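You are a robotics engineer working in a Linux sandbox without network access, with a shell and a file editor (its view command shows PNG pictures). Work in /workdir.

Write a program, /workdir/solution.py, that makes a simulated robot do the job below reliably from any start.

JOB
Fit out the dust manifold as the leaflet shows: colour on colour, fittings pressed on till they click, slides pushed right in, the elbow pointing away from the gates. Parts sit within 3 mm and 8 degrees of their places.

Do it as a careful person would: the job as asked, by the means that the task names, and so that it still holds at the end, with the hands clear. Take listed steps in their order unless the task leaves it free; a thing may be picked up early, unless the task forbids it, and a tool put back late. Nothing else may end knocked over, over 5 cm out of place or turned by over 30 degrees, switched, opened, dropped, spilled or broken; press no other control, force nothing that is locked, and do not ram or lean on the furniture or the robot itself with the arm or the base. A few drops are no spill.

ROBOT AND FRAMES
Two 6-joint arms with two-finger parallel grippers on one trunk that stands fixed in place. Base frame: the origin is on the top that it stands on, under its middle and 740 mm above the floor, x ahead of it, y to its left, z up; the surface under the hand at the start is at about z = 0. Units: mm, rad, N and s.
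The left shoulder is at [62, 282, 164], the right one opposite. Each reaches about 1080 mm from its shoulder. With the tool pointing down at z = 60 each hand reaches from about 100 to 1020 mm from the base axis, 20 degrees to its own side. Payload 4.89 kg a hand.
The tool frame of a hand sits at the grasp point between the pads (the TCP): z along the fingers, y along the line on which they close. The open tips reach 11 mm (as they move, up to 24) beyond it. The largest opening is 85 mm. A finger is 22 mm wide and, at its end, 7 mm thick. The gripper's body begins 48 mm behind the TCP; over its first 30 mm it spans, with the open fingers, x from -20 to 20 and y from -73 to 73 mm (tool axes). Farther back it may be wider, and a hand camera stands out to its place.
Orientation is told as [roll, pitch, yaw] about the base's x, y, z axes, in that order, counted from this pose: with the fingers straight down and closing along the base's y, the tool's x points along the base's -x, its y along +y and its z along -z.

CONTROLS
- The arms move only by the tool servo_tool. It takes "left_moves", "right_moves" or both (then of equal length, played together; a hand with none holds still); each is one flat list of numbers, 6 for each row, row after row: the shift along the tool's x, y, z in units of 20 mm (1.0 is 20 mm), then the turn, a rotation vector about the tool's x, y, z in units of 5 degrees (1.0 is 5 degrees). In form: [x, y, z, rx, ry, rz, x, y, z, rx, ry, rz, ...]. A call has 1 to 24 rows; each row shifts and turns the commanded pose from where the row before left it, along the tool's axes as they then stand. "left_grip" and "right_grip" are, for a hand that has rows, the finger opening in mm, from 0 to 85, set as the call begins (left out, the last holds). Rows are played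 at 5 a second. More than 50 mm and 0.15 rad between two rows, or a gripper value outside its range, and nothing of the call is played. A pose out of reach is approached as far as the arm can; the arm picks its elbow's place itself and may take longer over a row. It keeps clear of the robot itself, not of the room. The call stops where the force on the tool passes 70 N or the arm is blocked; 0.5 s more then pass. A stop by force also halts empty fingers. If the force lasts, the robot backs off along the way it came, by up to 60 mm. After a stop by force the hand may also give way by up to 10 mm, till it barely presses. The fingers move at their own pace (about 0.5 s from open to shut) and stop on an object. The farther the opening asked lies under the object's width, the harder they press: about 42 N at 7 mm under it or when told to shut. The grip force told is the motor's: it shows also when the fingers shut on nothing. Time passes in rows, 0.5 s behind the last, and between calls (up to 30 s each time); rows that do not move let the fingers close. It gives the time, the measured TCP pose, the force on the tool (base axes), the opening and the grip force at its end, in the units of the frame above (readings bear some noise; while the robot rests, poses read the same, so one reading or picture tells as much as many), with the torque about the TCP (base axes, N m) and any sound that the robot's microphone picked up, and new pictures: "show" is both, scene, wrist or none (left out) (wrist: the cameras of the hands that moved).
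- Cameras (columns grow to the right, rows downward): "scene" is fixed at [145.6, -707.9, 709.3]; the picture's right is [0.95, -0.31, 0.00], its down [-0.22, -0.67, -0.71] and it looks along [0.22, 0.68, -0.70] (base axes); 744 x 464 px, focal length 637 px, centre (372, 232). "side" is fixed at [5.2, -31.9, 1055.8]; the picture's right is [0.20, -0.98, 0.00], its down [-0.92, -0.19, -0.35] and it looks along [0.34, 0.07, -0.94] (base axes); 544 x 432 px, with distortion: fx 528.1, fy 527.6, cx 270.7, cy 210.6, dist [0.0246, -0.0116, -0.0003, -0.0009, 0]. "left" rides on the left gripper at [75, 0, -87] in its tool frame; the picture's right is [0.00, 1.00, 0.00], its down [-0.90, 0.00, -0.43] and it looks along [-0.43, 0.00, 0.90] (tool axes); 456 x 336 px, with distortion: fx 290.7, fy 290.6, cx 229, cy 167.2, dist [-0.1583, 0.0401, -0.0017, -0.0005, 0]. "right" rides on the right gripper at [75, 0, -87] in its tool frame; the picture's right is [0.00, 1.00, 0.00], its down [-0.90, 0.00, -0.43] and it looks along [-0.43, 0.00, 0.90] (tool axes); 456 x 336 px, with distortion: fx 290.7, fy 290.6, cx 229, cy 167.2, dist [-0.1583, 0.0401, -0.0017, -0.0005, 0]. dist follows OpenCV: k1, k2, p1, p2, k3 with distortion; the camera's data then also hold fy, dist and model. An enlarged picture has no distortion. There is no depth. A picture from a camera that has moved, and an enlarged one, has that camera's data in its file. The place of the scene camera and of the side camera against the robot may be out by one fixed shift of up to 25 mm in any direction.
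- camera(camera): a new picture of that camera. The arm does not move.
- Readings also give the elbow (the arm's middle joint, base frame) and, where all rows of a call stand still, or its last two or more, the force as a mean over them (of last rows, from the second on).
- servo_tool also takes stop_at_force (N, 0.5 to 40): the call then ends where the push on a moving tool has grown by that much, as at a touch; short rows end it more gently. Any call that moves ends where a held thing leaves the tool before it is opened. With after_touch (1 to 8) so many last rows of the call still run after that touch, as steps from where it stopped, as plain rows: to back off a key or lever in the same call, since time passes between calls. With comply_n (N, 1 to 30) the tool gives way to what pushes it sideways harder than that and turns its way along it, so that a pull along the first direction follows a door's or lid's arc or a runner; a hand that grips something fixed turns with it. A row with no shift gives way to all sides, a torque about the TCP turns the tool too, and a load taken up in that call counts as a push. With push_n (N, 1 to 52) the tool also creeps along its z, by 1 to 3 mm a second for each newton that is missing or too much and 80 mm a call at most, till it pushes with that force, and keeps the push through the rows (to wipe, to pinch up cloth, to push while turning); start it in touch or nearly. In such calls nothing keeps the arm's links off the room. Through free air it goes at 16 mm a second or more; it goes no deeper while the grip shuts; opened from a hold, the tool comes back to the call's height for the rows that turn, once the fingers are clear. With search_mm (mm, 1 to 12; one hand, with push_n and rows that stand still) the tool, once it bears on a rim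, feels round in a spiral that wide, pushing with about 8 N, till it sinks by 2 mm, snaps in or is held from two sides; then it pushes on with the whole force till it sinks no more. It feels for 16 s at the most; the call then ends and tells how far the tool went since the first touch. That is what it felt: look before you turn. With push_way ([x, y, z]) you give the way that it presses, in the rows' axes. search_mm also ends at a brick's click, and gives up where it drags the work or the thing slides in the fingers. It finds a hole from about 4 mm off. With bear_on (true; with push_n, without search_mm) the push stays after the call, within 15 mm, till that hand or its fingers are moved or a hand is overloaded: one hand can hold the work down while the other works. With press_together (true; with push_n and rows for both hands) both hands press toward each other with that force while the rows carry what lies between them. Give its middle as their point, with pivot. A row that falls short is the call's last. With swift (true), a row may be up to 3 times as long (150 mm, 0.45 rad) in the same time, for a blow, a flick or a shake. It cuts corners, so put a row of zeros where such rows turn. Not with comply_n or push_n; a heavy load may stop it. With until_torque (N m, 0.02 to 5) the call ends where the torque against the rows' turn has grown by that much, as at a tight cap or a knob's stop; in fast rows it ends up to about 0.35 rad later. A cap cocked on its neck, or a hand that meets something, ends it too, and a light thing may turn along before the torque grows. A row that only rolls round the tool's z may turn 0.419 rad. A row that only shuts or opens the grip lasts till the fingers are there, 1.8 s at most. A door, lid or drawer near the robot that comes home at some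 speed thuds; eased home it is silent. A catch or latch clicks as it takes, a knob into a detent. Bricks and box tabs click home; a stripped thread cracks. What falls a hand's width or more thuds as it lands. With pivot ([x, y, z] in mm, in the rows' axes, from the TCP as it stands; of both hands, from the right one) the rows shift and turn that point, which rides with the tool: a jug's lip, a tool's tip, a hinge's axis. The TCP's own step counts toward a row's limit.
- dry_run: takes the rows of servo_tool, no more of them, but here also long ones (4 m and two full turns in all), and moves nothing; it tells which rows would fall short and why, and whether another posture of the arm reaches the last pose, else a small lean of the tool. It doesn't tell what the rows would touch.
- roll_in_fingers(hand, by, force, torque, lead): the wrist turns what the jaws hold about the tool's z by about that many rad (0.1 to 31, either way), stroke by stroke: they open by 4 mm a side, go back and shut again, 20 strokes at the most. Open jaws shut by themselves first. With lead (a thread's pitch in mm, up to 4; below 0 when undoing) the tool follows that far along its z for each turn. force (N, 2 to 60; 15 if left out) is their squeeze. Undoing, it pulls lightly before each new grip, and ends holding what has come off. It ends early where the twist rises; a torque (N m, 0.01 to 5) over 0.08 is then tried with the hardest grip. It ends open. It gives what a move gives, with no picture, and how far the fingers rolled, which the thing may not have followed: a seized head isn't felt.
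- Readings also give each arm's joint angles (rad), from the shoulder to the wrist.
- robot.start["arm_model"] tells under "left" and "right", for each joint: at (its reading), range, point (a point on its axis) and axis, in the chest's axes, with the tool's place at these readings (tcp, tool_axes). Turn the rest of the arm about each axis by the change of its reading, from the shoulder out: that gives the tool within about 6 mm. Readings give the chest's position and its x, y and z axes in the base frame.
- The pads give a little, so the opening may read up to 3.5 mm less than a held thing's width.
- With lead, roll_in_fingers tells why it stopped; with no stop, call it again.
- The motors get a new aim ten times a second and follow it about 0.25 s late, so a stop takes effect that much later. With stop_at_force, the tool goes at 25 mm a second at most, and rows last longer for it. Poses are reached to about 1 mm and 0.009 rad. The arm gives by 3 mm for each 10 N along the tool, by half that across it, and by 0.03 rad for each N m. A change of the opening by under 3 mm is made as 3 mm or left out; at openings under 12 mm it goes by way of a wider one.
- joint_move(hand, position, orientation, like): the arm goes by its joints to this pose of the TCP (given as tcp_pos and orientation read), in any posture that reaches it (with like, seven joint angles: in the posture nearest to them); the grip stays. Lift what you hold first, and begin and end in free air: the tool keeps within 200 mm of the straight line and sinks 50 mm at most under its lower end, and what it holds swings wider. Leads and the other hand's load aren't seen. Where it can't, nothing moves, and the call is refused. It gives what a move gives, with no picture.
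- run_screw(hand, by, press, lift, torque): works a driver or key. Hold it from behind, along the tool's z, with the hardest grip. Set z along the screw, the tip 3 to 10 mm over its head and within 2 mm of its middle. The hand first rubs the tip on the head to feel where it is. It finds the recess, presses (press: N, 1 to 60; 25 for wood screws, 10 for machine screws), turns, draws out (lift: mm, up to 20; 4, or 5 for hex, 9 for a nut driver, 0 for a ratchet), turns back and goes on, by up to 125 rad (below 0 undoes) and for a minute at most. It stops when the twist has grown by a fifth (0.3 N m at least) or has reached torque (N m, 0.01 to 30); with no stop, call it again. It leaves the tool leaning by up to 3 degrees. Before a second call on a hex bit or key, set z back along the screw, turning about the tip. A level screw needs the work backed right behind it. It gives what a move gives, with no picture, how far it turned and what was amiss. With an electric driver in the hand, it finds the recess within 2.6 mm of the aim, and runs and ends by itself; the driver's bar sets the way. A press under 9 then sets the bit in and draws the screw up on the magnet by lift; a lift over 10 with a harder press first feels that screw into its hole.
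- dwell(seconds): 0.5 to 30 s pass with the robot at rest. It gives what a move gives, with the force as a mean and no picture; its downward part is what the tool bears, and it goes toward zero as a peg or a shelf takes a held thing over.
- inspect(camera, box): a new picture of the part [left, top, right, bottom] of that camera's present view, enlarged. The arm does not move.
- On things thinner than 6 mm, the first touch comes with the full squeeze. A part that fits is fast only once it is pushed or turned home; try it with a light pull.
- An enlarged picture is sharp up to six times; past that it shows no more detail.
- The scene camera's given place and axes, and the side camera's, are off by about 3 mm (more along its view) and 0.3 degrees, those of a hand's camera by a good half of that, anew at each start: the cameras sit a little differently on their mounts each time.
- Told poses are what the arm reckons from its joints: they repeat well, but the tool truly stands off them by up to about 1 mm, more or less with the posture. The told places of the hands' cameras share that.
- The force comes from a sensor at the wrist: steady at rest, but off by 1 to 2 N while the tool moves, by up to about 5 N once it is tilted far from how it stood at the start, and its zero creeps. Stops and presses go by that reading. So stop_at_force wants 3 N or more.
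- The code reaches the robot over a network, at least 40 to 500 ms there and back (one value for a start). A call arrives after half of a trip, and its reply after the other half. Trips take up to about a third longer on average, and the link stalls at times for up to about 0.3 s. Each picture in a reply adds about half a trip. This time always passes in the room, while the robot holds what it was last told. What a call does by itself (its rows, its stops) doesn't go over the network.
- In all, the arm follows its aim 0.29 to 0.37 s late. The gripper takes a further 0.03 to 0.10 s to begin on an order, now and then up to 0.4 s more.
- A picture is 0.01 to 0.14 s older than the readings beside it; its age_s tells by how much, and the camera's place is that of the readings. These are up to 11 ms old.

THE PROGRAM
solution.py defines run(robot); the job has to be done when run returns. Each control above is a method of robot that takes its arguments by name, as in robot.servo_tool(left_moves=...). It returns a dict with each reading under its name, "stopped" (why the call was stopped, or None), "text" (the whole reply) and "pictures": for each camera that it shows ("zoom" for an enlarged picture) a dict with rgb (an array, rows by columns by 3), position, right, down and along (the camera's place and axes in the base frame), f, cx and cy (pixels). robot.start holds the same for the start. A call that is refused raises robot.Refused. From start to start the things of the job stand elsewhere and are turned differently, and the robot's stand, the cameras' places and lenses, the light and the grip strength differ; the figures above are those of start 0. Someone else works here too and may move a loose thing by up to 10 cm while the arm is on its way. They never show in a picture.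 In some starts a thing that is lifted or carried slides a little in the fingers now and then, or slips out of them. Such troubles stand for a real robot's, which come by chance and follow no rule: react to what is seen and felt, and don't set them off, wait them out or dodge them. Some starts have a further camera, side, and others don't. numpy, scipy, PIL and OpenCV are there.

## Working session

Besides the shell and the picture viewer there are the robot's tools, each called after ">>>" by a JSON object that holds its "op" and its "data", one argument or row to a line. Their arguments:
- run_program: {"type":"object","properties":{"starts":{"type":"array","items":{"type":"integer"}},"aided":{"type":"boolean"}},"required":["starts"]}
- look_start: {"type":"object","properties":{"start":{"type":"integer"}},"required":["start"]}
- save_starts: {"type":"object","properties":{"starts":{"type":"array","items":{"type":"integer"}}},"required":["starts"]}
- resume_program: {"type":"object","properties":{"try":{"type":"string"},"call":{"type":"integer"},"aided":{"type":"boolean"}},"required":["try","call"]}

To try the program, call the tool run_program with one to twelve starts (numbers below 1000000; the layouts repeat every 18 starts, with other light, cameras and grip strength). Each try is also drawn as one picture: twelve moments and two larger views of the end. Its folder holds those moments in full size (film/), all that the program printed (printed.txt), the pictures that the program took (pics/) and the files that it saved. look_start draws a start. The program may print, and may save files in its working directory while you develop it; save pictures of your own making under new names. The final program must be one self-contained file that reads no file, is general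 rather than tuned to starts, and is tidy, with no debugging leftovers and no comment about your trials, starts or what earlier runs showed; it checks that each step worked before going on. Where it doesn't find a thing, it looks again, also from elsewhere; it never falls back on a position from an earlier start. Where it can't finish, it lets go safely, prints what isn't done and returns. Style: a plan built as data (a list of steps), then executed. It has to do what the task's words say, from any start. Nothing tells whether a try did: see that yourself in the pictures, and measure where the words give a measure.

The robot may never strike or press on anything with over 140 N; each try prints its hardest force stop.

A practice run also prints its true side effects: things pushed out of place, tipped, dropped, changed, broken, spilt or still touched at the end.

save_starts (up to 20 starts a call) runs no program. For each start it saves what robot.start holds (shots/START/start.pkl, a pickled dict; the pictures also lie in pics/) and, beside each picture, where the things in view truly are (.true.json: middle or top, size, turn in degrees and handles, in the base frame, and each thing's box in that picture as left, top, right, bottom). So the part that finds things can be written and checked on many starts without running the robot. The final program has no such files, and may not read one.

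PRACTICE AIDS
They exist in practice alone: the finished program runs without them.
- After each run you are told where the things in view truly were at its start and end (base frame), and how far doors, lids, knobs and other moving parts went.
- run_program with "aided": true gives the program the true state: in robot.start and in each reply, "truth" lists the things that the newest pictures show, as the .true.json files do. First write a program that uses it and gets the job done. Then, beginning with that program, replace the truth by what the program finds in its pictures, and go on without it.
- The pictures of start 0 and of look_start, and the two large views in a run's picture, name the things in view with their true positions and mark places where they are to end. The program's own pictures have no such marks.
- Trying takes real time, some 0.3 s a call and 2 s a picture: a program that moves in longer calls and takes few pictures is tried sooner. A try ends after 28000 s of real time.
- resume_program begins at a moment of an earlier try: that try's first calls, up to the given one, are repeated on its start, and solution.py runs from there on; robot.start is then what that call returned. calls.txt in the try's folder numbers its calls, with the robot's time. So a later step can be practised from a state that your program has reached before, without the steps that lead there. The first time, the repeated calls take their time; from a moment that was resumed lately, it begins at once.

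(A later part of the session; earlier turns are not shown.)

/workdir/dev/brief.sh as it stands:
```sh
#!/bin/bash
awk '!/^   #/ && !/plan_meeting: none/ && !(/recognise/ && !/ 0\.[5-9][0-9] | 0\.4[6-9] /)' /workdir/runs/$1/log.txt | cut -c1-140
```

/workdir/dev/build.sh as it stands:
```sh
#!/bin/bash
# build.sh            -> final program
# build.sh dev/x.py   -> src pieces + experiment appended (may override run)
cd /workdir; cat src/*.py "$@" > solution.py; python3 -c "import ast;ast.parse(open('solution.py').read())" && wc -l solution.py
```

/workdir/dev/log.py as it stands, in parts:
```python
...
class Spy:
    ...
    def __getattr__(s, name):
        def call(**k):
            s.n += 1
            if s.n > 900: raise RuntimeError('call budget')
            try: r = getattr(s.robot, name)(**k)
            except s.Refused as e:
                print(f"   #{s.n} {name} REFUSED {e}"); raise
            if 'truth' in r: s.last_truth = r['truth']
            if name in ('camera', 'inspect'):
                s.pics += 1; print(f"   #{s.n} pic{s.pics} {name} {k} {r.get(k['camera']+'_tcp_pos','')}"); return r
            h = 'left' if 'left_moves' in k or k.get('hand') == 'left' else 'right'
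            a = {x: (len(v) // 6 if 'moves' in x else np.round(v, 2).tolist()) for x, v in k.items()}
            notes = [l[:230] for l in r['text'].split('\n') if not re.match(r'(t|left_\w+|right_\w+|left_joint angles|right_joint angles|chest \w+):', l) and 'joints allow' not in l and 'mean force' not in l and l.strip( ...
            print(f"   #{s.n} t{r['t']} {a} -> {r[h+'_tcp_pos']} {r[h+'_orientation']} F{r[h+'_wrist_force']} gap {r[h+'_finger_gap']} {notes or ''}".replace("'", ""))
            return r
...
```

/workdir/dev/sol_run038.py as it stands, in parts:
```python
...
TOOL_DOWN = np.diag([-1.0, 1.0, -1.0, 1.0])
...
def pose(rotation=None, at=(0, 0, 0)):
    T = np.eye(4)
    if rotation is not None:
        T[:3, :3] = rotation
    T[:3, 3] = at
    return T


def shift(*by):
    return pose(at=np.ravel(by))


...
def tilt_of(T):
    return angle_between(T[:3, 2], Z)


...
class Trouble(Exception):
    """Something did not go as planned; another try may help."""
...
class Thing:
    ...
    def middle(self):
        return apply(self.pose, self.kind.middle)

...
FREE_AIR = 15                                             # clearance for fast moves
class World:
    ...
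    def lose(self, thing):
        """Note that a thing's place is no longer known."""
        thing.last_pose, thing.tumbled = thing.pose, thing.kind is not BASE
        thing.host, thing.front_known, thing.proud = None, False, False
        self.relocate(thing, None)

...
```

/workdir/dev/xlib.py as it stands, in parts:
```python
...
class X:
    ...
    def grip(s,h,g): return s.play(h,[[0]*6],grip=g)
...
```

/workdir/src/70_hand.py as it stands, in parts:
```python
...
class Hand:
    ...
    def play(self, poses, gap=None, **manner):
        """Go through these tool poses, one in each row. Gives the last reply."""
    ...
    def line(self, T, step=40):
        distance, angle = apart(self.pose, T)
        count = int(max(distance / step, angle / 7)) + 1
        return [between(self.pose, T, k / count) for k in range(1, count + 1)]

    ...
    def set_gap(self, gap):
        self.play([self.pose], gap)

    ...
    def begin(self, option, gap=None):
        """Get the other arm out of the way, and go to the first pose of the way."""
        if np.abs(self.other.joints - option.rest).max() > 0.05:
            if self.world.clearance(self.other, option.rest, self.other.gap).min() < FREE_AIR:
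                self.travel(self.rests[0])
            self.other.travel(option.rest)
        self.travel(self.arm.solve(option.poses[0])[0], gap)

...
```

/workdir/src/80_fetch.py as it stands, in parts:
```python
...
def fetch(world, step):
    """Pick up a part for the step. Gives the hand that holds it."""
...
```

```bash
cd /workdir && dev/brief.sh 041_start215; grep -B2 -A2 "push_n: [56]" runs/041_start215/log.txt | head -8 | cut -c1-200; grep -c pic runs/041_start215/log.txt
```

```text
== STEP blue gate's slide
 > recognise: slide 2 0.73 [ 443.8 -223.2   19.3] yaw -161.1 tilt 158.5 (0.6s)
 > recognise: slide 2 0.67 [ 443.5 -222.8   20. ] yaw -161.2 tilt 157.9 (0.5s)
 > refit: slide 2 0.77 [ 443.5 -222.8   20. ] yaw -161.2 tilt 157.9 moved [-0.3  0.4  0.8] 0.6deg (0.0s)
blue gate's slide: the fingers could not get round the slide 2
== STEP blue gate's slide
 > recognise: slide 2 0.71 [ 417.9 -230.8   19.8] yaw -165.8 tilt 158.0 (0.6s)
 > recognise: elbow 0.47 [ 411.6 -201.4   -2.4] yaw -165.5 tilt 6.1 (0.8s)
 > plan_meeting: [340.   0. 260.] yaw -11.6 tilt 85.3 pitch 15 (0.0s)
 > choose_grasp: slide 2 right pitch 150 w 43 cost 1361 [ -0.   14.2 -11.5] yaw 90.0 tilt 30.0 (0.2s)
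 > recognise: slide 2 0.74 [ 417.8 -231.9   20. ] yaw -165.2 tilt 158.4 (0.6s)
 > refit: slide 2 0.83 [ 417.8 -231.9   20. ] yaw -165.2 tilt 158.3 moved [-0.1 -1.1  0.2] 1.8deg (0.0s)
 > plan_meeting: [340.   0. 260.] yaw -11.6 tilt 85.3 pitch 15 (0.1s)
 > choose_grasp: slide 2 right pitch 150 w 43 cost 1010 [ -0.   14.2 -11.5] yaw 90.0 tilt 30.0 (0.2s)
 > refit: slide 2 0.71 [ 420.1 -232.2   89. ] yaw -165.4 tilt 158.0 moved [ 1.4 -0.4  0.1] 0.6deg (0.0s)
 > plan_meeting: [340.   0. 260.] yaw -11.6 tilt 85.3 pitch 15 (0.0s)
 > refit: slide 2 0.61 [340.1  -1.1 260.2] yaw -11.2 tilt 84.8 moved [-0.1 -0.1 -0.1] 0.5deg (0.3s)
 > refit: slide 2 0.70 [338.2  -1.6 259.6] yaw -11.0 tilt 84.9 moved [-1.6 -0.5 -1.1] 0.4deg (0.3s)
 > refit: slide 2 0.71 [336.3  -1.4 260.5] yaw -10.2 tilt 84.1 moved [-0.7  0.5  0.9] 0.9deg (0.2s)
 > refit: blue gate 0.76 [156.3 -11.8  63.7] yaw 177.3 tilt 0.0 moved [ 1.3 -1.4  1.7] 0.3deg (0.0s)
 > refit: slide 2 0.85 [250.9  59.6 165.9] yaw 177.0 tilt 1.1 moved [-0.1 -0.   0. ] 1.2deg (0.0s)
 > refit: slide 2 0.87 [160.6  73.1  88.1] yaw 177.4 tilt 0.2 moved [-0.  0.  0.] 0.0deg (0.0s)
 > refit: blue gate 0.80 [156.6 -11.8  64.4] yaw 177.3 tilt 0.0 moved [0.2 0.  0.7] 0.1deg (0.0s)
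 > refit: slide 2 0.77 [158.   17.9  80.7] yaw 177.4 tilt 0.0 moved [0.1 0.  0. ] 0.1deg (0.0s)
 > check_place: slide 2 proud False [ 0. -0.  0.] (0.3s)
   #94 t751.3 {right_moves: 3} -> [442.2, -218.8, 59.5] [0.002, 0.002, -0.524] F[0.3, -0.4, 0.3] gap 0.0 
   #95 t753.5 {right_moves: 18, stop_at_force: 4} -> [442.9, -218.9, 49.7] [0.002, 0.002, -0.524] F[0.6, -0.1, 1.1] gap 0.0 ["stopped in row 7 (right hand): the force on the tool changed by as much as
   #96 t757.3 {right_moves: 14, push_n: 6.3, push_way: [-0.0, -0.0, 1.0]} -> [442.9, -219.0, 49.6] [0.0, 0.0, -0.524] F[-1.2, -0.4, 6.0] gap 0.0 
   #97 t763.0 {right_moves: 24, push_n: 6.3, push_way: [0.0, 0.0, 1.0]} -> [381.5, -219.9, 40.4] [0.002, 0.002, -0.524] F[0.5, -0.4, 0.3] gap 0.0 
   #98 t764.2 {right_moves: 2} -> [381.2, -220.0, 55.4] [0.002, 0.002, -0.524] F[0.1, -0.7, -0.5] gap 0.0 
   #99 t765.7 {right_moves: 3} -> [381.0, -220.0, 99.9] [0.002, 0.002, -0.524] F[0.3, -0.3, -0.7] gap 0.0 
--
   #132 t830.5 {left_moves: 1} -> [160.5, 89.9, 111.0] [0.007, 0.249, 1.529] F[0.0, 0.1, -0.2] gap 28.1 
86
```

```bash
cd /workdir && sed -i 's/s.n > 900/s.n > 2200/' dev/log.py && cat > dev/tumble.py <<'EOF'

# dev: let some parts fall from a random turn before they are fitted, to practise the recovery
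_pip, _fallen = put_in_place, set()
def put_in_place(world, step):
    rng = np.random.default_rng(int(abs(world.robot.start['left_tcp_pos'][0]) * 10) + len(_fallen))
    if step.name in ("left cap", "yellow gate", "red gate's slide", "blue gate's slide", "blue cuff") and step.name not in _fallen:
        hand = next((h for h in world.hands if h.load), None) or fetch(world, step)
        _fallen.add(step.name); part = hand.load
        poses = []
        for R in Rotation.random(1500, len(_fallen) + int(rng.integers(1000))).as_matrix():
            at = np.r_[part.middle[:2] + rng.uniform(-70, 70, 2), rng.uniform(70, 110)]
            T = pose(R, at) @ shift(-part.kind.middle)
            if tilt_of(T) > 70 and tilt_of(T @ hand.grip.pose @ TOOL_DOWN) < 95: poses.append([T @ hand.grip.pose])
        options = hand.options(poses, 70, hand.held, least=FREE_AIR)
        if options:
            hand.begin(options[int(rng.integers(min(len(options), 30)))]); hand.load = None
            hand.set_gap(70); hand.play(hand.line(hand.pose @ shift(0, 0, -40), 20)); world.lose(part)
            raise Trouble("TUMBLED")
    return _pip(world, step)
EOF
dev/build.sh dev/log.py dev/tumble.py
```

```text
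2116 solution.py
```

>>> {"op": "run_program", "data": {
  "starts": [216,217,218,219,220,221,222,223]
}}

```text
start 216: the program ran to its end; ended at 653 s after 375 calls; force stops 0; side effects: none; picture: runs/042_start216/film.png
truly, at the start (base frame, mm): manifold base middle [292.0, 65.0, 37.0], turned 172.0 degrees; gate slide middle [233.0, -235.0, 29.0], turned 174.0 degrees; gate slide middle [315.0, -221.0, 29.0], turned -92.0 degrees; gate slide middle [403.0, -224.0, 29.0], turned -92.0 degrees; red blast gate middle [338.0, 324.0, 29.0], turned 11.0 degrees; red hose cuff middle [465.0, 360.0, 30.0], turned -4.0 degrees; yellow blast gate middle [424.0, 214.0, 25.0], turned -93.0 degrees; yellow hose cuff middle [181.0, 378.0, 30.0], turned -60.0 degrees; blue blast gate middle [218.0, 214.0, 25.0], turned -3.0 degrees; blue hose cuff middle [378.0, 406.0, 34.0], turned -36.0 degrees; outlet elbow middle [430.0, -343.0, 29.0], turned -9.0 degrees; blanking cap middle [224.0, -307.0, 18.0], turned -92.0 degrees; blanking cap middle [312.0, -163.0, 15.0], turned -94.0 degrees; leaflet middle [584.0, 50.0, 133.0], turned -86.0 degrees; slide board middle [314.0, -266.0, 9.0], turned -92.0 degrees; gate board middle [325.0, 320.0, 5.0], turned -90.0 degrees
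truly, at the end (base frame, mm): manifold base middle [292.0, 64.0, 37.0], turned 172.0 degrees; gate slide middle [230.0, -235.0, 29.0], turned 175.0 degrees; gate slide middle [312.0, -220.0, 29.0], turned -92.0 degrees; gate slide middle [400.0, -223.0, 29.0], turned -92.0 degrees; red blast gate middle [386.0, 88.0, 82.0], turned 173.0 degrees; red hose cuff middle [465.0, 360.0, 30.0], turned -4.0 degrees; yellow blast gate middle [297.0, 100.0, 82.0], turned 172.0 degrees; yellow hose cuff middle [181.0, 378.0, 30.0], turned -59.0 degrees; blue blast gate middle [217.0, 213.0, 25.0], turned -3.0 degrees; blue hose cuff middle [378.0, 406.0, 34.0], turned -36.0 degrees; outlet elbow middle [284.0, 7.0, 96.0], turned 171.0 degrees; blanking cap middle [375.0, 5.0, 71.0], turned 2.0 degrees; blanking cap middle [197.0, 29.0, 71.0], turned -130.0 degrees; gate board middle [325.0, 320.0, 5.0], turned -90.0 degrees
te
blue gate: could not see the slot of the blue gate
blue gate: could not see the slot of the blue gate
blue gate: could not see the slot of the blue gate
blue gate: could not see the slot of the blue gate
blue gate: could not see the slot of the blue gate
blue gate: could not see the slot of the blue gate
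Stopped, gave up on the blue gate. Not done: blue gate, red gate's slide, yellow gate's sl

start 217: the program ran to its end; ended at 2102 s after 1017 calls; force stops 0; side effects: none; picture: runs/042_start217/film.png
truly, at the start (base frame, mm): manifold base middle [261.0, -15.0, 37.0], turned -86.0 degrees; gate slide middle [186.0, -238.0, 29.0], turned -97.0 degrees; gate slide middle [274.0, -249.0, 29.0], turned -97.0 degrees; gate slide middle [361.0, -260.0, 29.0], turned -97.0 degrees; red blast gate middle [285.0, 225.0, 29.0], turned -94.0 degrees; red hose cuff middle [371.0, 342.0, 34.0], turned 79.0 degrees; yellow blast gate middle [394.0, 215.0, 29.0], turned 102.0 degrees; yellow hose cuff middle [107.0, 285.0, 25.0], turned 20.0 degrees; blue blast gate middle [163.0, 212.0, 29.0], turned 41.0 degrees; blue hose cuff middle [279.0, 359.0, 34.0], turned -13.0 degrees; outlet elbow middle [358.0, -406.0, 27.0], turned -62.0 degrees; blanking cap middle [200.0, -306.0, 18.0], turned -108.0 degrees; blanking cap middle [263.0, -339.0, 18.0], turned -97.0 degrees; leaflet middle [542.0, -13.0, 133.0], turned -90.0 degrees; slide board middle [269.0, -294.0, 9.0], turned -97.0 degrees; gate board middle [288.0, 270.0, 5.0], turned -94.0 degrees
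truly, at the end (base frame, mm): manifold base middle [261.0, -15.0, 37.0], turned -86.0 degrees; gate slide middle [208.0, 71.0, 90.0], turned -87.0 degrees; gate slide middle [220.0, -108.0, 90.0], turned -86.0 degrees; gate slide middle [214.0, -19.0, 90.0], turned -87.0 degrees; red blast gate middle [219.0, 72.0, 82.0], turned -86.0 degrees; red hose cuff middle [219.0, 72.0, 114.0], turned 22.0 degrees; yellow blast gate middle [225.0, -18.0, 82.0], turned -86.0 degrees; yellow hose cuff middle [225.0, -18.0, 114.0], turned -22.0 degrees; blue blast gate middle [231.0, -108.0, 82.0], turned -86.0 degrees; blue hose cuff middle [231.0, -108.0, 114.0], turned -172.0 degrees; outlet elbow middle [318.0, -12.0, 96.0], turned -86.0 degrees; blanking cap middle [302.0, 78.0, 71.0], turned -43.0 degrees; blanking cap middle [314.0, -102.0, 71.0], turned -95.0 degrees
left cap: TUMBLED
yellow gate: TUMBLED
red gate's slide: TUMBLED
red gate's slide: the slide 1 is not where it was
red gate's slide: the slide 1 is not where it was
red gate's slide: the slide 3 is not where it was
red gate's slide: the slide 3 slipped out of the fingers
blue gate's slide: TUMBLED
blue gate's slide: the fingers could not get round the slide 3
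blue cuff: TUMBLED

start 218: the program ran to its end; ended at 1494 s after 667 calls; force stops 0; side effects: none; picture: runs/042_start218/film.png
truly, at the start (base frame, mm): manifold base middle [266.0, -31.0, 37.0], turned 126.0 degrees; gate slide middle [187.0, -265.0, 29.0], turned -90.0 degrees; gate slide middle [278.0, -277.0, 30.0], turned 2.0 degrees; gate slide middle [400.0, -276.0, 22.0], turned 101.0 degrees; red blast gate middle [293.0, 239.0, 29.0], turned -178.0 degrees; red hose cuff middle [396.0, 287.0, 34.0], turned 86.0 degrees; yellow blast gate middle [399.0, 190.0, 26.0], turned 158.0 degrees; yellow hose cuff middle [86.0, 234.0, 25.0], turned -139.0 degrees; blue blast gate middle [187.0, 225.0, 29.0], turned -90.0 degrees; blue hose cuff middle [235.0, 377.0, 30.0], turned 173.0 degrees; outlet elbow middle [472.0, -373.0, 20.0], turned -3.0 degrees; blanking cap middle [187.0, -355.0, 18.0], turned -90.0 degrees; blanking cap middle [275.0, -355.0, 18.0], turned -90.0 degrees; leaflet middle [556.0, -47.0, 133.0], turned -89.0 degrees; gate board middle [275.0, 270.0, 5.0], turned -90.0 degrees; slide board middle [275.0, -310.0, 9.0], turned -90.0 degrees
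truly, at the end (base frame, mm): manifold base middle [266.0, -31.0, 37.0], turned 126.0 degrees; gate slide middle [304.0, -4.0, 90.0], turned 126.0 degrees; gate slide middle [252.0, 70.0, 90.0], turned 126.0 degrees; gate slide middle [356.0, -77.0, 90.0], turned 125.0 degrees; red blast gate middle [348.0, -83.0, 82.0], turned 126.0 degrees; red hose cuff middle [348.0, -83.0, 114.0], turned 56.0 degrees; yellow blast gate middle [295.0, -10.0, 82.0], turned 126.0 degrees; yellow hose cuff middle [295.0, -10.0, 114.0], turned -179.0 degrees; blue blast gate middle [243.0, 63.0, 82.0], turned 126.0 degrees; blue hose cuff middle [246.0, 66.0, 118.0], turned -3.0 degrees; outlet elbow middle [219.0, -65.0, 96.0], turned 125.0 degrees; blanking cap middle [280.0, -132.0, 71.0], turned -167.0 degrees; blanking cap middle [175.0, 14.0, 71.0], turned 46.0 degrees; slide board middle [275.0, -310.0, 9.0], turned -90.0 degrees
ht cap: the cap 1 is not where it was
right cap: the cap 1 is not where it was
right cap: the cap 1 is not where it was
right cap: the cap 1 is not where it was
right cap: the cap 1 is not where it was
yellow gate: TUMBLED
red gate's slide: TUMBLED
blue gate's slide: TUMBLED
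blue cuff: TUMBLED
blue cuff: the blue cuff is not in its place
Stopped, could not find the blue cuff. Not done: blue cuff.

start 219: the program ran to its end; ended at 494 s after 332 calls; force stops 0; side effects: none; picture: runs/042_start219/film.png
truly, at the start (base frame, mm): manifold base middle [337.0, -68.0, 37.0], turned -92.0 degrees; gate slide middle [243.0, -301.0, 29.0], turned -88.0 degrees; gate slide middle [331.0, -297.0, 29.0], turned -88.0 degrees; gate slide middle [419.0, -294.0, 29.0], turned -88.0 degrees; red blast gate middle [315.0, 239.0, 29.0], turned -65.0 degrees; red hose cuff middle [419.0, 322.0, 31.0], turned 81.0 degrees; yellow blast gate middle [448.0, 167.0, 29.0], turned 158.0 degrees; yellow hose cuff middle [187.0, 280.0, 31.0], turned 7.0 degrees; blue blast gate middle [213.0, 154.0, 29.0], turned -93.0 degrees; blue hose cuff middle [410.0, 251.0, 34.0], turned 5.0 degrees; outlet elbow middle [413.0, -358.0, 29.0], turned -63.0 degrees; blanking cap middle [267.0, -374.0, 18.0], turned 53.0 degrees; blanking cap middle [335.0, -387.0, 18.0], turned -88.0 degrees; leaflet middle [596.0, -67.0, 133.0], turned -90.0 degrees; slide board middle [334.0, -342.0, 9.0], turned -88.0 degrees; gate board middle [325.0, 220.0, 5.0], turned -90.0 degrees
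truly, at the end (base frame, mm): manifold base middle [337.0, -68.0, 37.0], turned -92.0 degrees; gate slide middle [243.0, -301.0, 29.0], turned -88.0 degrees; gate slide middle [331.0, -297.0, 29.0], turned -88.0 degrees; gate slide middle [419.0, -294.0, 29.0], turned -88.0 degrees; red blast gate middle [304.0, 23.0, 82.0], turned -92.0 degrees; red hose cuff middle [419.0, 322.0, 31.0], turned 81.0 degrees; yellow blast gate middle [483.0, 156.0, 28.0], turned -45.0 degrees; yellow hose cuff middle [187.0, 280.0, 31.0], turned 7.0 degrees; blue blast gate middle [213.0, 154.0, 29.0], turned -93.0 degrees; blue hose cuff middle [410.0, 251.0, 34.0], turned 5.0 degrees; outlet elbow middle [395.0, -70.0, 96.0], turned -91.0 degrees; blanking cap middle [388.0, 20.0, 71.0], turned 23.0 degrees; blanking cap middle [381.0, -159.0, 71.0], turned -123.0 degrees; slide board middle [334.0, -342.0, 9.0], turned -88.0 degrees
t see the slot of the yellow gate
yellow gate: could not see the slot of the yellow gate
yellow gate: could not see the slot of the yellow gate
yellow gate: could not see the slot of the yellow gate
yellow gate: could not see the slot of the yellow gate
yellow gate: could not see the slot of the yellow gate
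Stopped, gave up on the yellow gate. Not done: yellow gate, blue gate, red gate's slide, y

start 220: the program ran to its end; ended at 1116 s after 515 calls; force stops 0; side effects: none; picture: runs/042_start220/film.png
truly, at the start (base frame, mm): manifold base middle [342.0, -64.0, 37.0], turned -12.0 degrees; gate slide middle [295.0, -257.0, 29.0], turned -96.0 degrees; gate slide middle [383.0, -267.0, 29.0], turned -96.0 degrees; gate slide middle [470.0, -277.0, 29.0], turned -96.0 degrees; red blast gate middle [379.0, 161.0, 25.0], turned 11.0 degrees; red hose cuff middle [490.0, 378.0, 29.0], turned 52.0 degrees; yellow blast gate middle [463.0, 225.0, 29.0], turned -90.0 degrees; yellow hose cuff middle [201.0, 336.0, 25.0], turned -89.0 degrees; blue blast gate middle [283.0, 216.0, 29.0], turned 31.0 degrees; blue hose cuff middle [375.0, 315.0, 34.0], turned -90.0 degrees; outlet elbow middle [475.0, -388.0, 30.0], turned -161.0 degrees; blanking cap middle [286.0, -347.0, 18.0], turned -96.0 degrees; blanking cap middle [384.0, -349.0, 18.0], turned -47.0 degrees; slide board middle [378.0, -312.0, 9.0], turned -96.0 degrees; leaflet middle [640.0, -59.0, 133.0], turned -90.0 degrees; gate board middle [375.0, 270.0, 5.0], turned -90.0 degrees
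truly, at the end (base frame, mm): manifold base middle [342.0, -65.0, 37.0], turned -12.0 degrees; gate slide middle [244.0, -92.0, 90.0], turned -12.0 degrees; gate slide middle [333.0, -110.0, 90.0], turned -12.0 degrees; gate slide middle [421.0, -128.0, 90.0], turned -11.0 degrees; red blast gate middle [246.0, -82.0, 82.0], turned -12.0 degrees; red hose cuff middle [246.0, -82.0, 114.0], turned 53.0 degrees; yellow blast gate middle [334.0, -100.0, 82.0], turned -12.0 degrees; yellow hose cuff middle [334.0, -100.0, 114.0], turned -111.0 degrees; blue blast gate middle [422.0, -118.0, 82.0], turned -11.0 degrees; blue hose cuff middle [422.0, -118.0, 114.0], turned -110.0 degrees; outlet elbow middle [354.0, -8.0, 96.0], turned -12.0 degrees; blanking cap middle [263.0, 1.0, 71.0], turned -24.0 degrees; blanking cap middle [440.0, -36.0, 71.0], turned -149.0 degrees; slide board middle [379.0, -319.0, 9.0], turned -96.0 degrees
left cap: TUMBLED
right cap: the fingers did not close on the cap 1
right cap: the cap 1 is not where it was
yellow gate: TUMBLED
red gate's slide: TUMBLED
blue gate's slide: TUMBLED
blue cuff: TUMBLED

start 221: the program ran to its end; ended at 601 s after 320 calls; force stops 0; side effects: none; picture: runs/042_start221/film.png
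truly, at the start (base frame, mm): manifold base middle [347.0, -5.0, 37.0], turned -165.0 degrees; gate slide middle [287.0, -265.0, 29.0], turned -90.0 degrees; gate slide middle [384.0, -194.0, 12.0], turned -93.0 degrees; gate slide middle [479.0, -264.0, 29.0], turned -42.0 degrees; red blast gate middle [375.0, 225.0, 29.0], turned -90.0 degrees; red hose cuff middle [304.0, 327.0, 34.0], turned -15.0 degrees; yellow blast gate middle [490.0, 179.0, 27.0], turned 141.0 degrees; yellow hose cuff middle [171.0, 330.0, 25.0], turned 73.0 degrees; blue blast gate middle [276.0, 184.0, 29.0], turned 50.0 degrees; blue hose cuff middle [473.0, 297.0, 34.0], turned -125.0 degrees; outlet elbow middle [518.0, -334.0, 25.0], turned 111.0 degrees; blanking cap middle [305.0, -208.0, 15.0], turned -180.0 degrees; blanking cap middle [320.0, -343.0, 18.0], turned -157.0 degrees; slide board middle [375.0, -310.0, 9.0], turned -90.0 degrees; leaflet middle [657.0, 7.0, 133.0], turned -90.0 degrees; gate board middle [375.0, 270.0, 5.0], turned -90.0 degrees
truly, at the end (base frame, mm): manifold base middle [347.0, -5.0, 37.0], turned -165.0 degrees; gate slide middle [287.0, -265.0, 29.0], turned -90.0 degrees; gate slide middle [384.0, -194.0, 12.0], turned -93.0 degrees; gate slide middle [479.0, -264.0, 29.0], turned -42.0 degrees; red blast gate middle [425.0, 52.0, 82.0], turned -165.0 degrees; red hose cuff middle [304.0, 327.0, 34.0], turned -15.0 degrees; yellow blast gate middle [488.0, 271.0, 31.0], turned 141.0 degrees; yellow hose cuff middle [171.0, 330.0, 25.0], turned 73.0 degrees; blue blast gate middle [276.0, 184.0, 29.0], turned 50.0 degrees; blue hose cuff middle [479.0, 329.0, 34.0], turned -116.0 degrees; outlet elbow middle [361.0, -61.0, 96.0],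 turned -166.0 degrees; blanking cap middle [272.0, -74.0, 71.0], turned 141.0 degrees; blanking cap middle [446.0, -29.0, 71.0], turned -141.0 degrees; slide board middle [375.0, -310.0, 9.0], turned -90.0 degrees
e it was
yellow gate: the yellow gate is not where it was
yellow gate: the yellow gate is not where it was
yellow gate: the yellow gate is not where it was
yellow gate: could not see the slot of the yellow gate
yellow gate: the yellow gate is not where it was
yellow gate: the yellow gate is not where it was
Stopped, gave up on the yellow gate. Not done: yellow gate, blue gate, red gate's slide, y

start 222: the program ran to its end; ended at 1337 s after 683 calls; force stops 0; side effects: none; picture: runs/042_start222/film.png
truly, at the start (base frame, mm): manifold base middle [238.0, -29.0, 37.0], turned 122.0 degrees; gate slide middle [174.0, -270.0, 29.0], turned 148.0 degrees; gate slide middle [275.0, -265.0, 29.0], turned -90.0 degrees; gate slide middle [402.0, -258.0, 21.0], turned -11.0 degrees; red blast gate middle [275.0, 225.0, 29.0], turned -90.0 degrees; red hose cuff middle [415.0, 341.0, 30.0], turned -54.0 degrees; yellow blast gate middle [363.0, 225.0, 29.0], turned -90.0 degrees; yellow hose cuff middle [51.0, 265.0, 25.0], turned -16.0 degrees; blue blast gate middle [187.0, 225.0, 29.0], turned -90.0 degrees; blue hose cuff middle [275.0, 315.0, 34.0], turned -90.0 degrees; outlet elbow middle [359.0, -408.0, 27.0], turned -54.0 degrees; blanking cap middle [187.0, -355.0, 18.0], turned -90.0 degrees; blanking cap middle [275.0, -355.0, 18.0], turned -90.0 degrees; leaflet middle [543.0, 24.0, 133.0], turned -94.0 degrees; gate board middle [275.0, 270.0, 5.0], turned -90.0 degrees; slide board middle [275.0, -310.0,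 9.0], turned -90.0 degrees
truly, at the end (base frame, mm): manifold base middle [238.0, -29.0, 37.0], turned 122.0 degrees; gate slide middle [277.0, -5.0, 90.0], turned 122.0 degrees; gate slide middle [325.0, -81.0, 90.0], turned 122.0 degrees; gate slide middle [229.0, 71.0, 90.0], turned 122.0 degrees; red blast gate middle [316.0, -86.0, 82.0], turned 122.0 degrees; red hose cuff middle [315.0, 490.0, 21.0], turned -49.0 degrees; yellow blast gate middle [268.0, -10.0, 82.0], turned 122.0 degrees; yellow hose cuff middle [51.0, 265.0, 25.0], turned -16.0 degrees; blue blast gate middle [220.0, 66.0, 82.0], turned 122.0 degrees; blue hose cuff middle [275.0, 315.0, 34.0], turned -90.0 degrees; outlet elbow middle [188.0, -60.0, 96.0], turned 121.0 degrees; blanking cap middle [149.0, 22.0, 71.0], turned -109.0 degrees; blanking cap middle [245.0, -131.0, 71.0], turned 121.0 degrees; slide board middle [275.0, -312.0, 9.0], turned -89.0 degrees
in row 3 (left hand): the arm was b
way to the rest: the left hand did not arrive: stopped in row 2 (left hand): the arm was b
way to the rest: the left hand did not arrive: stopped in row 2 (left hand): the arm was b
way to the rest: the left hand did not arrive: stopped in row 2 (left hand): the arm was b
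way to the rest: the left hand did not arrive: stopped in row 3 (left hand): the arm was b

start 223: the program ran to its end; ended at 1058 s after 493 calls; force stops 0; side effects: none; picture: runs/042_start223/film.png
truly, at the start (base frame, mm): manifold base middle [243.0, 8.0, 37.0], turned -146.0 degrees; gate slide middle [187.0, -215.0, 29.0], turned -90.0 degrees; gate slide middle [298.0, -203.0, 29.0], turned -132.0 degrees; gate slide middle [396.0, -205.0, 23.0], turned 97.0 degrees; red blast gate middle [278.0, 280.0, 29.0], turned -86.0 degrees; red hose cuff middle [415.0, 374.0, 30.0], turned -80.0 degrees; yellow blast gate middle [366.0, 286.0, 29.0], turned -86.0 degrees; yellow hose cuff middle [42.0, 290.0, 25.0], turned 29.0 degrees; blue blast gate middle [188.0, 233.0, 29.0], turned -91.0 degrees; blue hose cuff middle [328.0, 381.0, 34.0], turned 138.0 degrees; outlet elbow middle [390.0, -296.0, 29.0], turned -102.0 degrees; blanking cap middle [193.0, -275.0, 18.0], turned -79.0 degrees; blanking cap middle [275.0, -305.0, 18.0], turned -90.0 degrees; leaflet middle [549.0, 76.0, 133.0], turned -90.0 degrees; slide board middle [275.0, -260.0, 9.0], turned -90.0 degrees; gate board middle [276.0, 325.0, 5.0], turned -86.0 degrees
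truly, at the end (base frame, mm): manifold base middle [243.0, 7.0, 37.0], turned -145.0 degrees; gate slide middle [142.0, -7.0, 90.0], turned -145.0 degrees; gate slide middle [217.0, 45.0, 90.0], turned -146.0 degrees; gate slide middle [290.0, 95.0, 90.0], turned -146.0 degrees; red blast gate middle [297.0, 87.0, 82.0], turned -146.0 degrees; red hose cuff middle [297.0, 87.0, 114.0], turned -136.0 degrees; yellow blast gate middle [223.0, 36.0, 82.0], turned -145.0 degrees; yellow hose cuff middle [223.0, 36.0, 114.0], turned 63.0 degrees; blue blast gate middle [148.0, -15.0, 82.0], turned -145.0 degrees; blue hose cuff middle [148.0, -15.0, 114.0], turned 160.0 degrees; outlet elbow middle [276.0, -41.0, 96.0], turned -146.0 degrees; blanking cap middle [344.0, 18.0, 71.0], turned 3.0 degrees; blanking cap middle [196.0, -84.0, 71.0], turned 48.0 degrees; gate board middle [276.0, 325.0, 5.0], turned -86.0 degrees
left cap: TUMBLED
red gate: the red gate slipped out of the fingers
red gate's slide: TUMBLED
blue gate's slide: TUMBLED
blue cuff: TUMBLED
```

```bash
cd /workdir && ls && wc -l src/* && ls dev runs | head -150
```

```text
dev
pics
runs
shots
solution.py
src
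start0
tmp
   15 src/00_head.py
  216 src/10_geometry.py
  221 src/20_parts.py
  170 src/30_picture.py
  159 src/40_search.py
   91 src/50_arm.py
  194 src/60_world.py
  199 src/70_hand.py
  183 src/75_find.py
  248 src/80_fetch.py
  229 src/85_fit.py
  120 src/90_job.py
 2045 total
dev:
b1.py
brief.sh
build.sh
bundle.py
c1.py
c2.py
c3.py
c4.py
c5.py
c6.py
d1.py
d2.py
d3.py
d4.py
d5.py
d6.py
e1.py
e10.py
e11.py
e12.py
e2.py
e3.py
e4.py
e9.py
fake.py
h1.py
h2.py
h3.py
h4.py
k1.py
k10.py
k11.py
k12.py
k2.py
k3.py
k4.py
k5.py
k6.py
k7.py
k8.py
k9.py
log.py
m1.py
m2.py
m3.py
m4.py
m5.py
m6.py
m7.py
m8.py
mk215.py
p1.py
p2.py
p3.py
r1.py
r2.py
r3.py
res.sh
resume.py
resume2.py
s1.py
s2.py
s3.py
s4.py
s5.py
s6.py
s7.py
show.sh
sol_run015.py
sol_run019.py
sol_run023.py
sol_run027.py
sol_run028.py
sol_run037.py
sol_run038.py
src_run015
sub.py
t1.py
t2.py
tri.py
tumble.py
v1.py
vt.py
weak.py
xlib.py

runs:
002_start1
003_start1
004_start1
005_start1
005_start4
006_start1
007_start1
008_start0
008_start5
009_start1
009_start10
009_start11
009_start12
009_start13
009_start14
009_start15
009_start16
009_start3
009_start4
009_start6
009_start7
010_start1
011_start1
011_start10
012_start11
012_start15
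012_start7
013_start1
013_start10
014_start1
014_start10
015_start1
015_start10
015_start15
015_start4
016_start10
016_start15
016_start4
017_start18
017_start20
017_start21
017_start23
017_start24
017_start25
017_start26
017_start27
018_start21
019_start19
019_start22
019_start29
019_start30
019_start31
019_start32
019_start33
019_start34
019_start35
019_start43
020_start34
021_start34
022_start34
023_start28
023_start38
```

```bash
cd /workdir && cat src/75_find.py
```

```text
# ======================================================================================
# Finding things
# ======================================================================================

# Places to look at, the likelier ones first; together their views cover the table.
SPOTS = [(300, 0), (330, -330), (330, 280), (120, 250), (450, -400), (170, -280),
         (450, 330), (0, 180), (300, 520), (300, -560), (0, -180)]
FLOORS = (6, 70, 100)   # heights at which parts may rest: on the table, on the base, on fitted parts
SURE = 0.47   # least agreement of a pose with an enlarged picture


def find_leaflet(world):
    """Find the leaflet: the hands must keep off it, and its drawings must not be taken for parts."""
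    leaflet = world.things["leaflet"]
    for side in (0, 0.35, -0.35, 0.6, -0.6):
        wanted = unit([-0.6, side, 0.8])
        hand = take_view(world, np.array([540, -20, 90]), 400, lambda eyes: 8000 * (1 - eyes @ wanted), leaflet)
        score, T = search_leaflet(hand.look())
        if score > 0.42 - 0.15 * abs(side):
            leaflet.pose = T
            return
    raise Trouble("could not find the leaflet")


def turning_side(count):
    """Straight up at first, then a new slant each time."""
    return unit([np.cos(2.2 * count), np.sin(2.2 * count), 2]) if count else Z


def find(world, things):
    """Look till the places of these things are known: first where one was last seen, then all over."""
    def missing():
        return [thing for thing in things if thing.pose is None and not thing.host]

    for sweep in range(4):
        if sweep == 2 and world.base.pose is not None:   # one part may have been taken for another
            for part in world.known([world.base, world.things["leaflet"]] + [hand.load for hand in world.hands]):
                if not part.host:
                    world.lose(part)
        places = [([thing], apply(thing.last_pose, thing.kind.middle)[:2]) for thing in missing()
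                  if thing.last_pose is not None]
        for sought, spot in places + [(things, spot) for spot in SPOTS]:
            if set(sought) & set(missing()):
                try:
                    hand = take_view(world, np.array([*spot, 20.0]), 380 - 35 * sweep, from_side(turning_side(sweep)))
                except Trouble:
                    continue
                identify(world, hand, missing())
        if not missing():
            return
        for thing in missing():
            thing.tumbled = thing.kind is not BASE
    raise Stuck("could not find the " + ", the ".join(thing.name for thing in missing()))


def identify(world, hand, wanted):
    """Search the hand's view for the base and, once that is known, for the wanted parts."""
    wide, base = hand.look(), world.base
    world.overviews.append(wide)
    centre = wide.at_height(wide.size * [0.5, 0.45], 20)[:2]
    if base.pose is None:
        find_base(world, wide, centre)
    checked = []
    for part in wanted:
        if part.pose is not None or base.pose is None:
            continue
        kind, matches = part.kind, []
        rotations = orientations(kind, 181, 30) if part.tumbled else orientations(kind, 25 * (kind is CUFF), 100)
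        for floor in FLOORS if part.tumbled and part.last_pose is not None else FLOORS[:1]:
            around, reach = (np.r_[centre, floor], 290) if floor < BASE_TOP else (np.r_[base.middle[:2], floor], 190)
            wide.screen_with(world.known(), floor_under(around))
            matches += [(agreement(wide, kind.shape, T, 3), floor, T)
                        for score, T in search(wide, part, rotations, around, reach, 14, kind.far_apart)
                        if score > 0.3 and abs(rest_gap(world, part, T)) < 25]
        for _, floor, T in sorted(matches, key=lambda match: -match[0])[:5]:
            middle = apply(T, kind.middle)
            if part.pose is None and all(np.linalg.norm(middle - other) > 20 for other in checked):
                checked.append(middle)
                check_part(world, hand.look(None, middle, 62), part.colour, np.r_[middle[:2], floor])


def find_base(world, picture, around):
    base = world.base
    for _, T in search(picture, base, orientations(BASE, 0, 1), np.r_[around, 0], 290, 6,
                       lambda A, B: BASE.difference(A, B) > 15):
        if base.last_pose is not None and apart(T, base.last_pose)[1] > 80:
            continue
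        world.relocate(base, T)
        picture.screen_with(world.known((base,)))
        T = fit(picture, BASE.shape, T, (10, 7, 5, 3, 2), ON_TABLE)
        colours = world.spigot_colours or spigot_colours(picture, T)
        found = colours and agreement(picture, BASE.shape, T, 2) > SURE
        world.relocate(base, T if found else None)
        if found:
            world.spigot_colours = colours
            return


def calibrate(world, hand):
    """The base stands on the table, so its seeming height tells how far off the camera's given place is."""
    take_view(world, world.base.middle + 30 * Z, 310, from_side(Z), world.base, [hand])
    picture = hand.look(world.base)
    score, T = refit(picture, world.base, LEVEL)
    if score > SURE:
        hand.camera_forward += np.clip(T[2, 3] / -picture.camera[2, 2], -7, 7)


def check_part(world, picture, colour, around):
    """Tell which part of that colour rests about there, if any, and note its pose."""
    alike = [thing for thing in world.things.values() if thing.colour == colour]
    rivals = {thing.kind: thing for thing in sorted(alike, key=lambda thing: (thing.pose is None, thing.tumbled))}
    score, T, part = max(((*recognise(world, picture, thing, around), thing) for thing in rivals.values()),
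                         key=lambda match: match[0])
    if score > SURE and part.pose is None and not part.host:
        part.pose, part.tumbled = T, part.kind is ELBOW or tilt_of(T) > 26
        if part.kind is GATE:
            read_front(world, part, picture)


def refit(picture, thing, freedom=FREE):
    """The pose of a thing that lies about where it is thought to be, as (agreement, pose)."""
    kind, matches = thing.kind, []
    axes = picture.camera[:3, :3].T if freedom is FREE else (X, Y)
    nudges = [HERE] + [shift(way * 7 * axis) for axis in axes[:2] for way in (-1, 1)]
    if freedom is FREE:
        nudges += [about(thing.middle, turn(axis, way * 14)) for axis in axes for way in (-1, 1)]
    for nudge, reaches in [(HERE, FINE)] + [(nudge, (4, 3) + FINE) for nudge in nudges]:
        T = kind.aligned(fit(picture, kind.shape, nudge @ thing.pose, reaches + (0.5,), freedom), thing.pose)
        matches.append((agreement(picture, kind.shape, T), T))
        if matches[-1][0] > 0.7:
            break
    return max(matches, key=lambda match: match[0] - 0.012 * min(kind.difference(match[1], thing.pose), 10))


def read_front(world, gate, picture):
    """Turn the gate's frame to its lettered face if that shows. Gives the normals of the blank faces."""
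    blank = []
    for T in gate.pose @ GATE.turns:
        face = apply(T, (0, -28, 6.5))
        sight = face + np.linspace(0.05, 0.4, 15)[:, None] * (picture.eye - face)
        ripple = lettering(picture, T)
        if ripple is not None and world.things_distance(sight, (gate,)).min() > 1:
            if ripple > 0.07:
                gate.pose, gate.front_known = T, True
            elif ripple < 0.035:
                blank.append(-T[:3, 1])
    return blank


def look_again(world, hand, part):
    """Measure a part that lies on the table anew. Gives the picture, or None if the part has gone."""
    picture = hand.look(part, part.middle, part.kind.radius + 16)
    anew = recognise(world, picture, part, np.r_[part.middle[:2], apply(part.pose, part.kind.points)[:, 2].min()])
    near = refit(picture, part)[1]
    score, T = max(anew, (merit(world, picture, part, near), near), key=lambda match: match[0])
    if score < SURE:
        world.lose(part)
        return None
    part.front_known &= part.kind.difference(T, part.pose) < 8
    part.pose = part.kind.aligned(T, part.pose)
    return picture


def find_front(world, gate):
    """Look at the gate's sides till the one with the slot is known."""
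    blank = []
    for attempt in range(6):
        unseen = [T for T in gate.pose @ GATE.turns if all(-T[:3, 1] @ normal < 0.7 for normal in blank)]
        if len(unseen) == 1 and not gate.front_known:
            gate.pose, gate.front_known = unseen[0], True
        if gate.front_known:
            return
        normals = np.array([-T[:3, 1] for T in unseen or gate.pose @ GATE.turns])
        weights = world.random.uniform(0.8, 1.2, len(normals)) ** attempt
        hand = take_view(world, gate.middle, 260,
                         lambda eyes: -1500 * np.clip(eyes @ normals.T / 0.1 - 2.7, 0, 1) @ weights, gate)
        picture = look_again(world, hand, gate)
        if not picture:
            raise Trouble(f"the {gate.name} is not where it was")
        blank += read_front(world, gate, picture)
    raise Trouble(f"could not see the slot of the {gate.name}")
```

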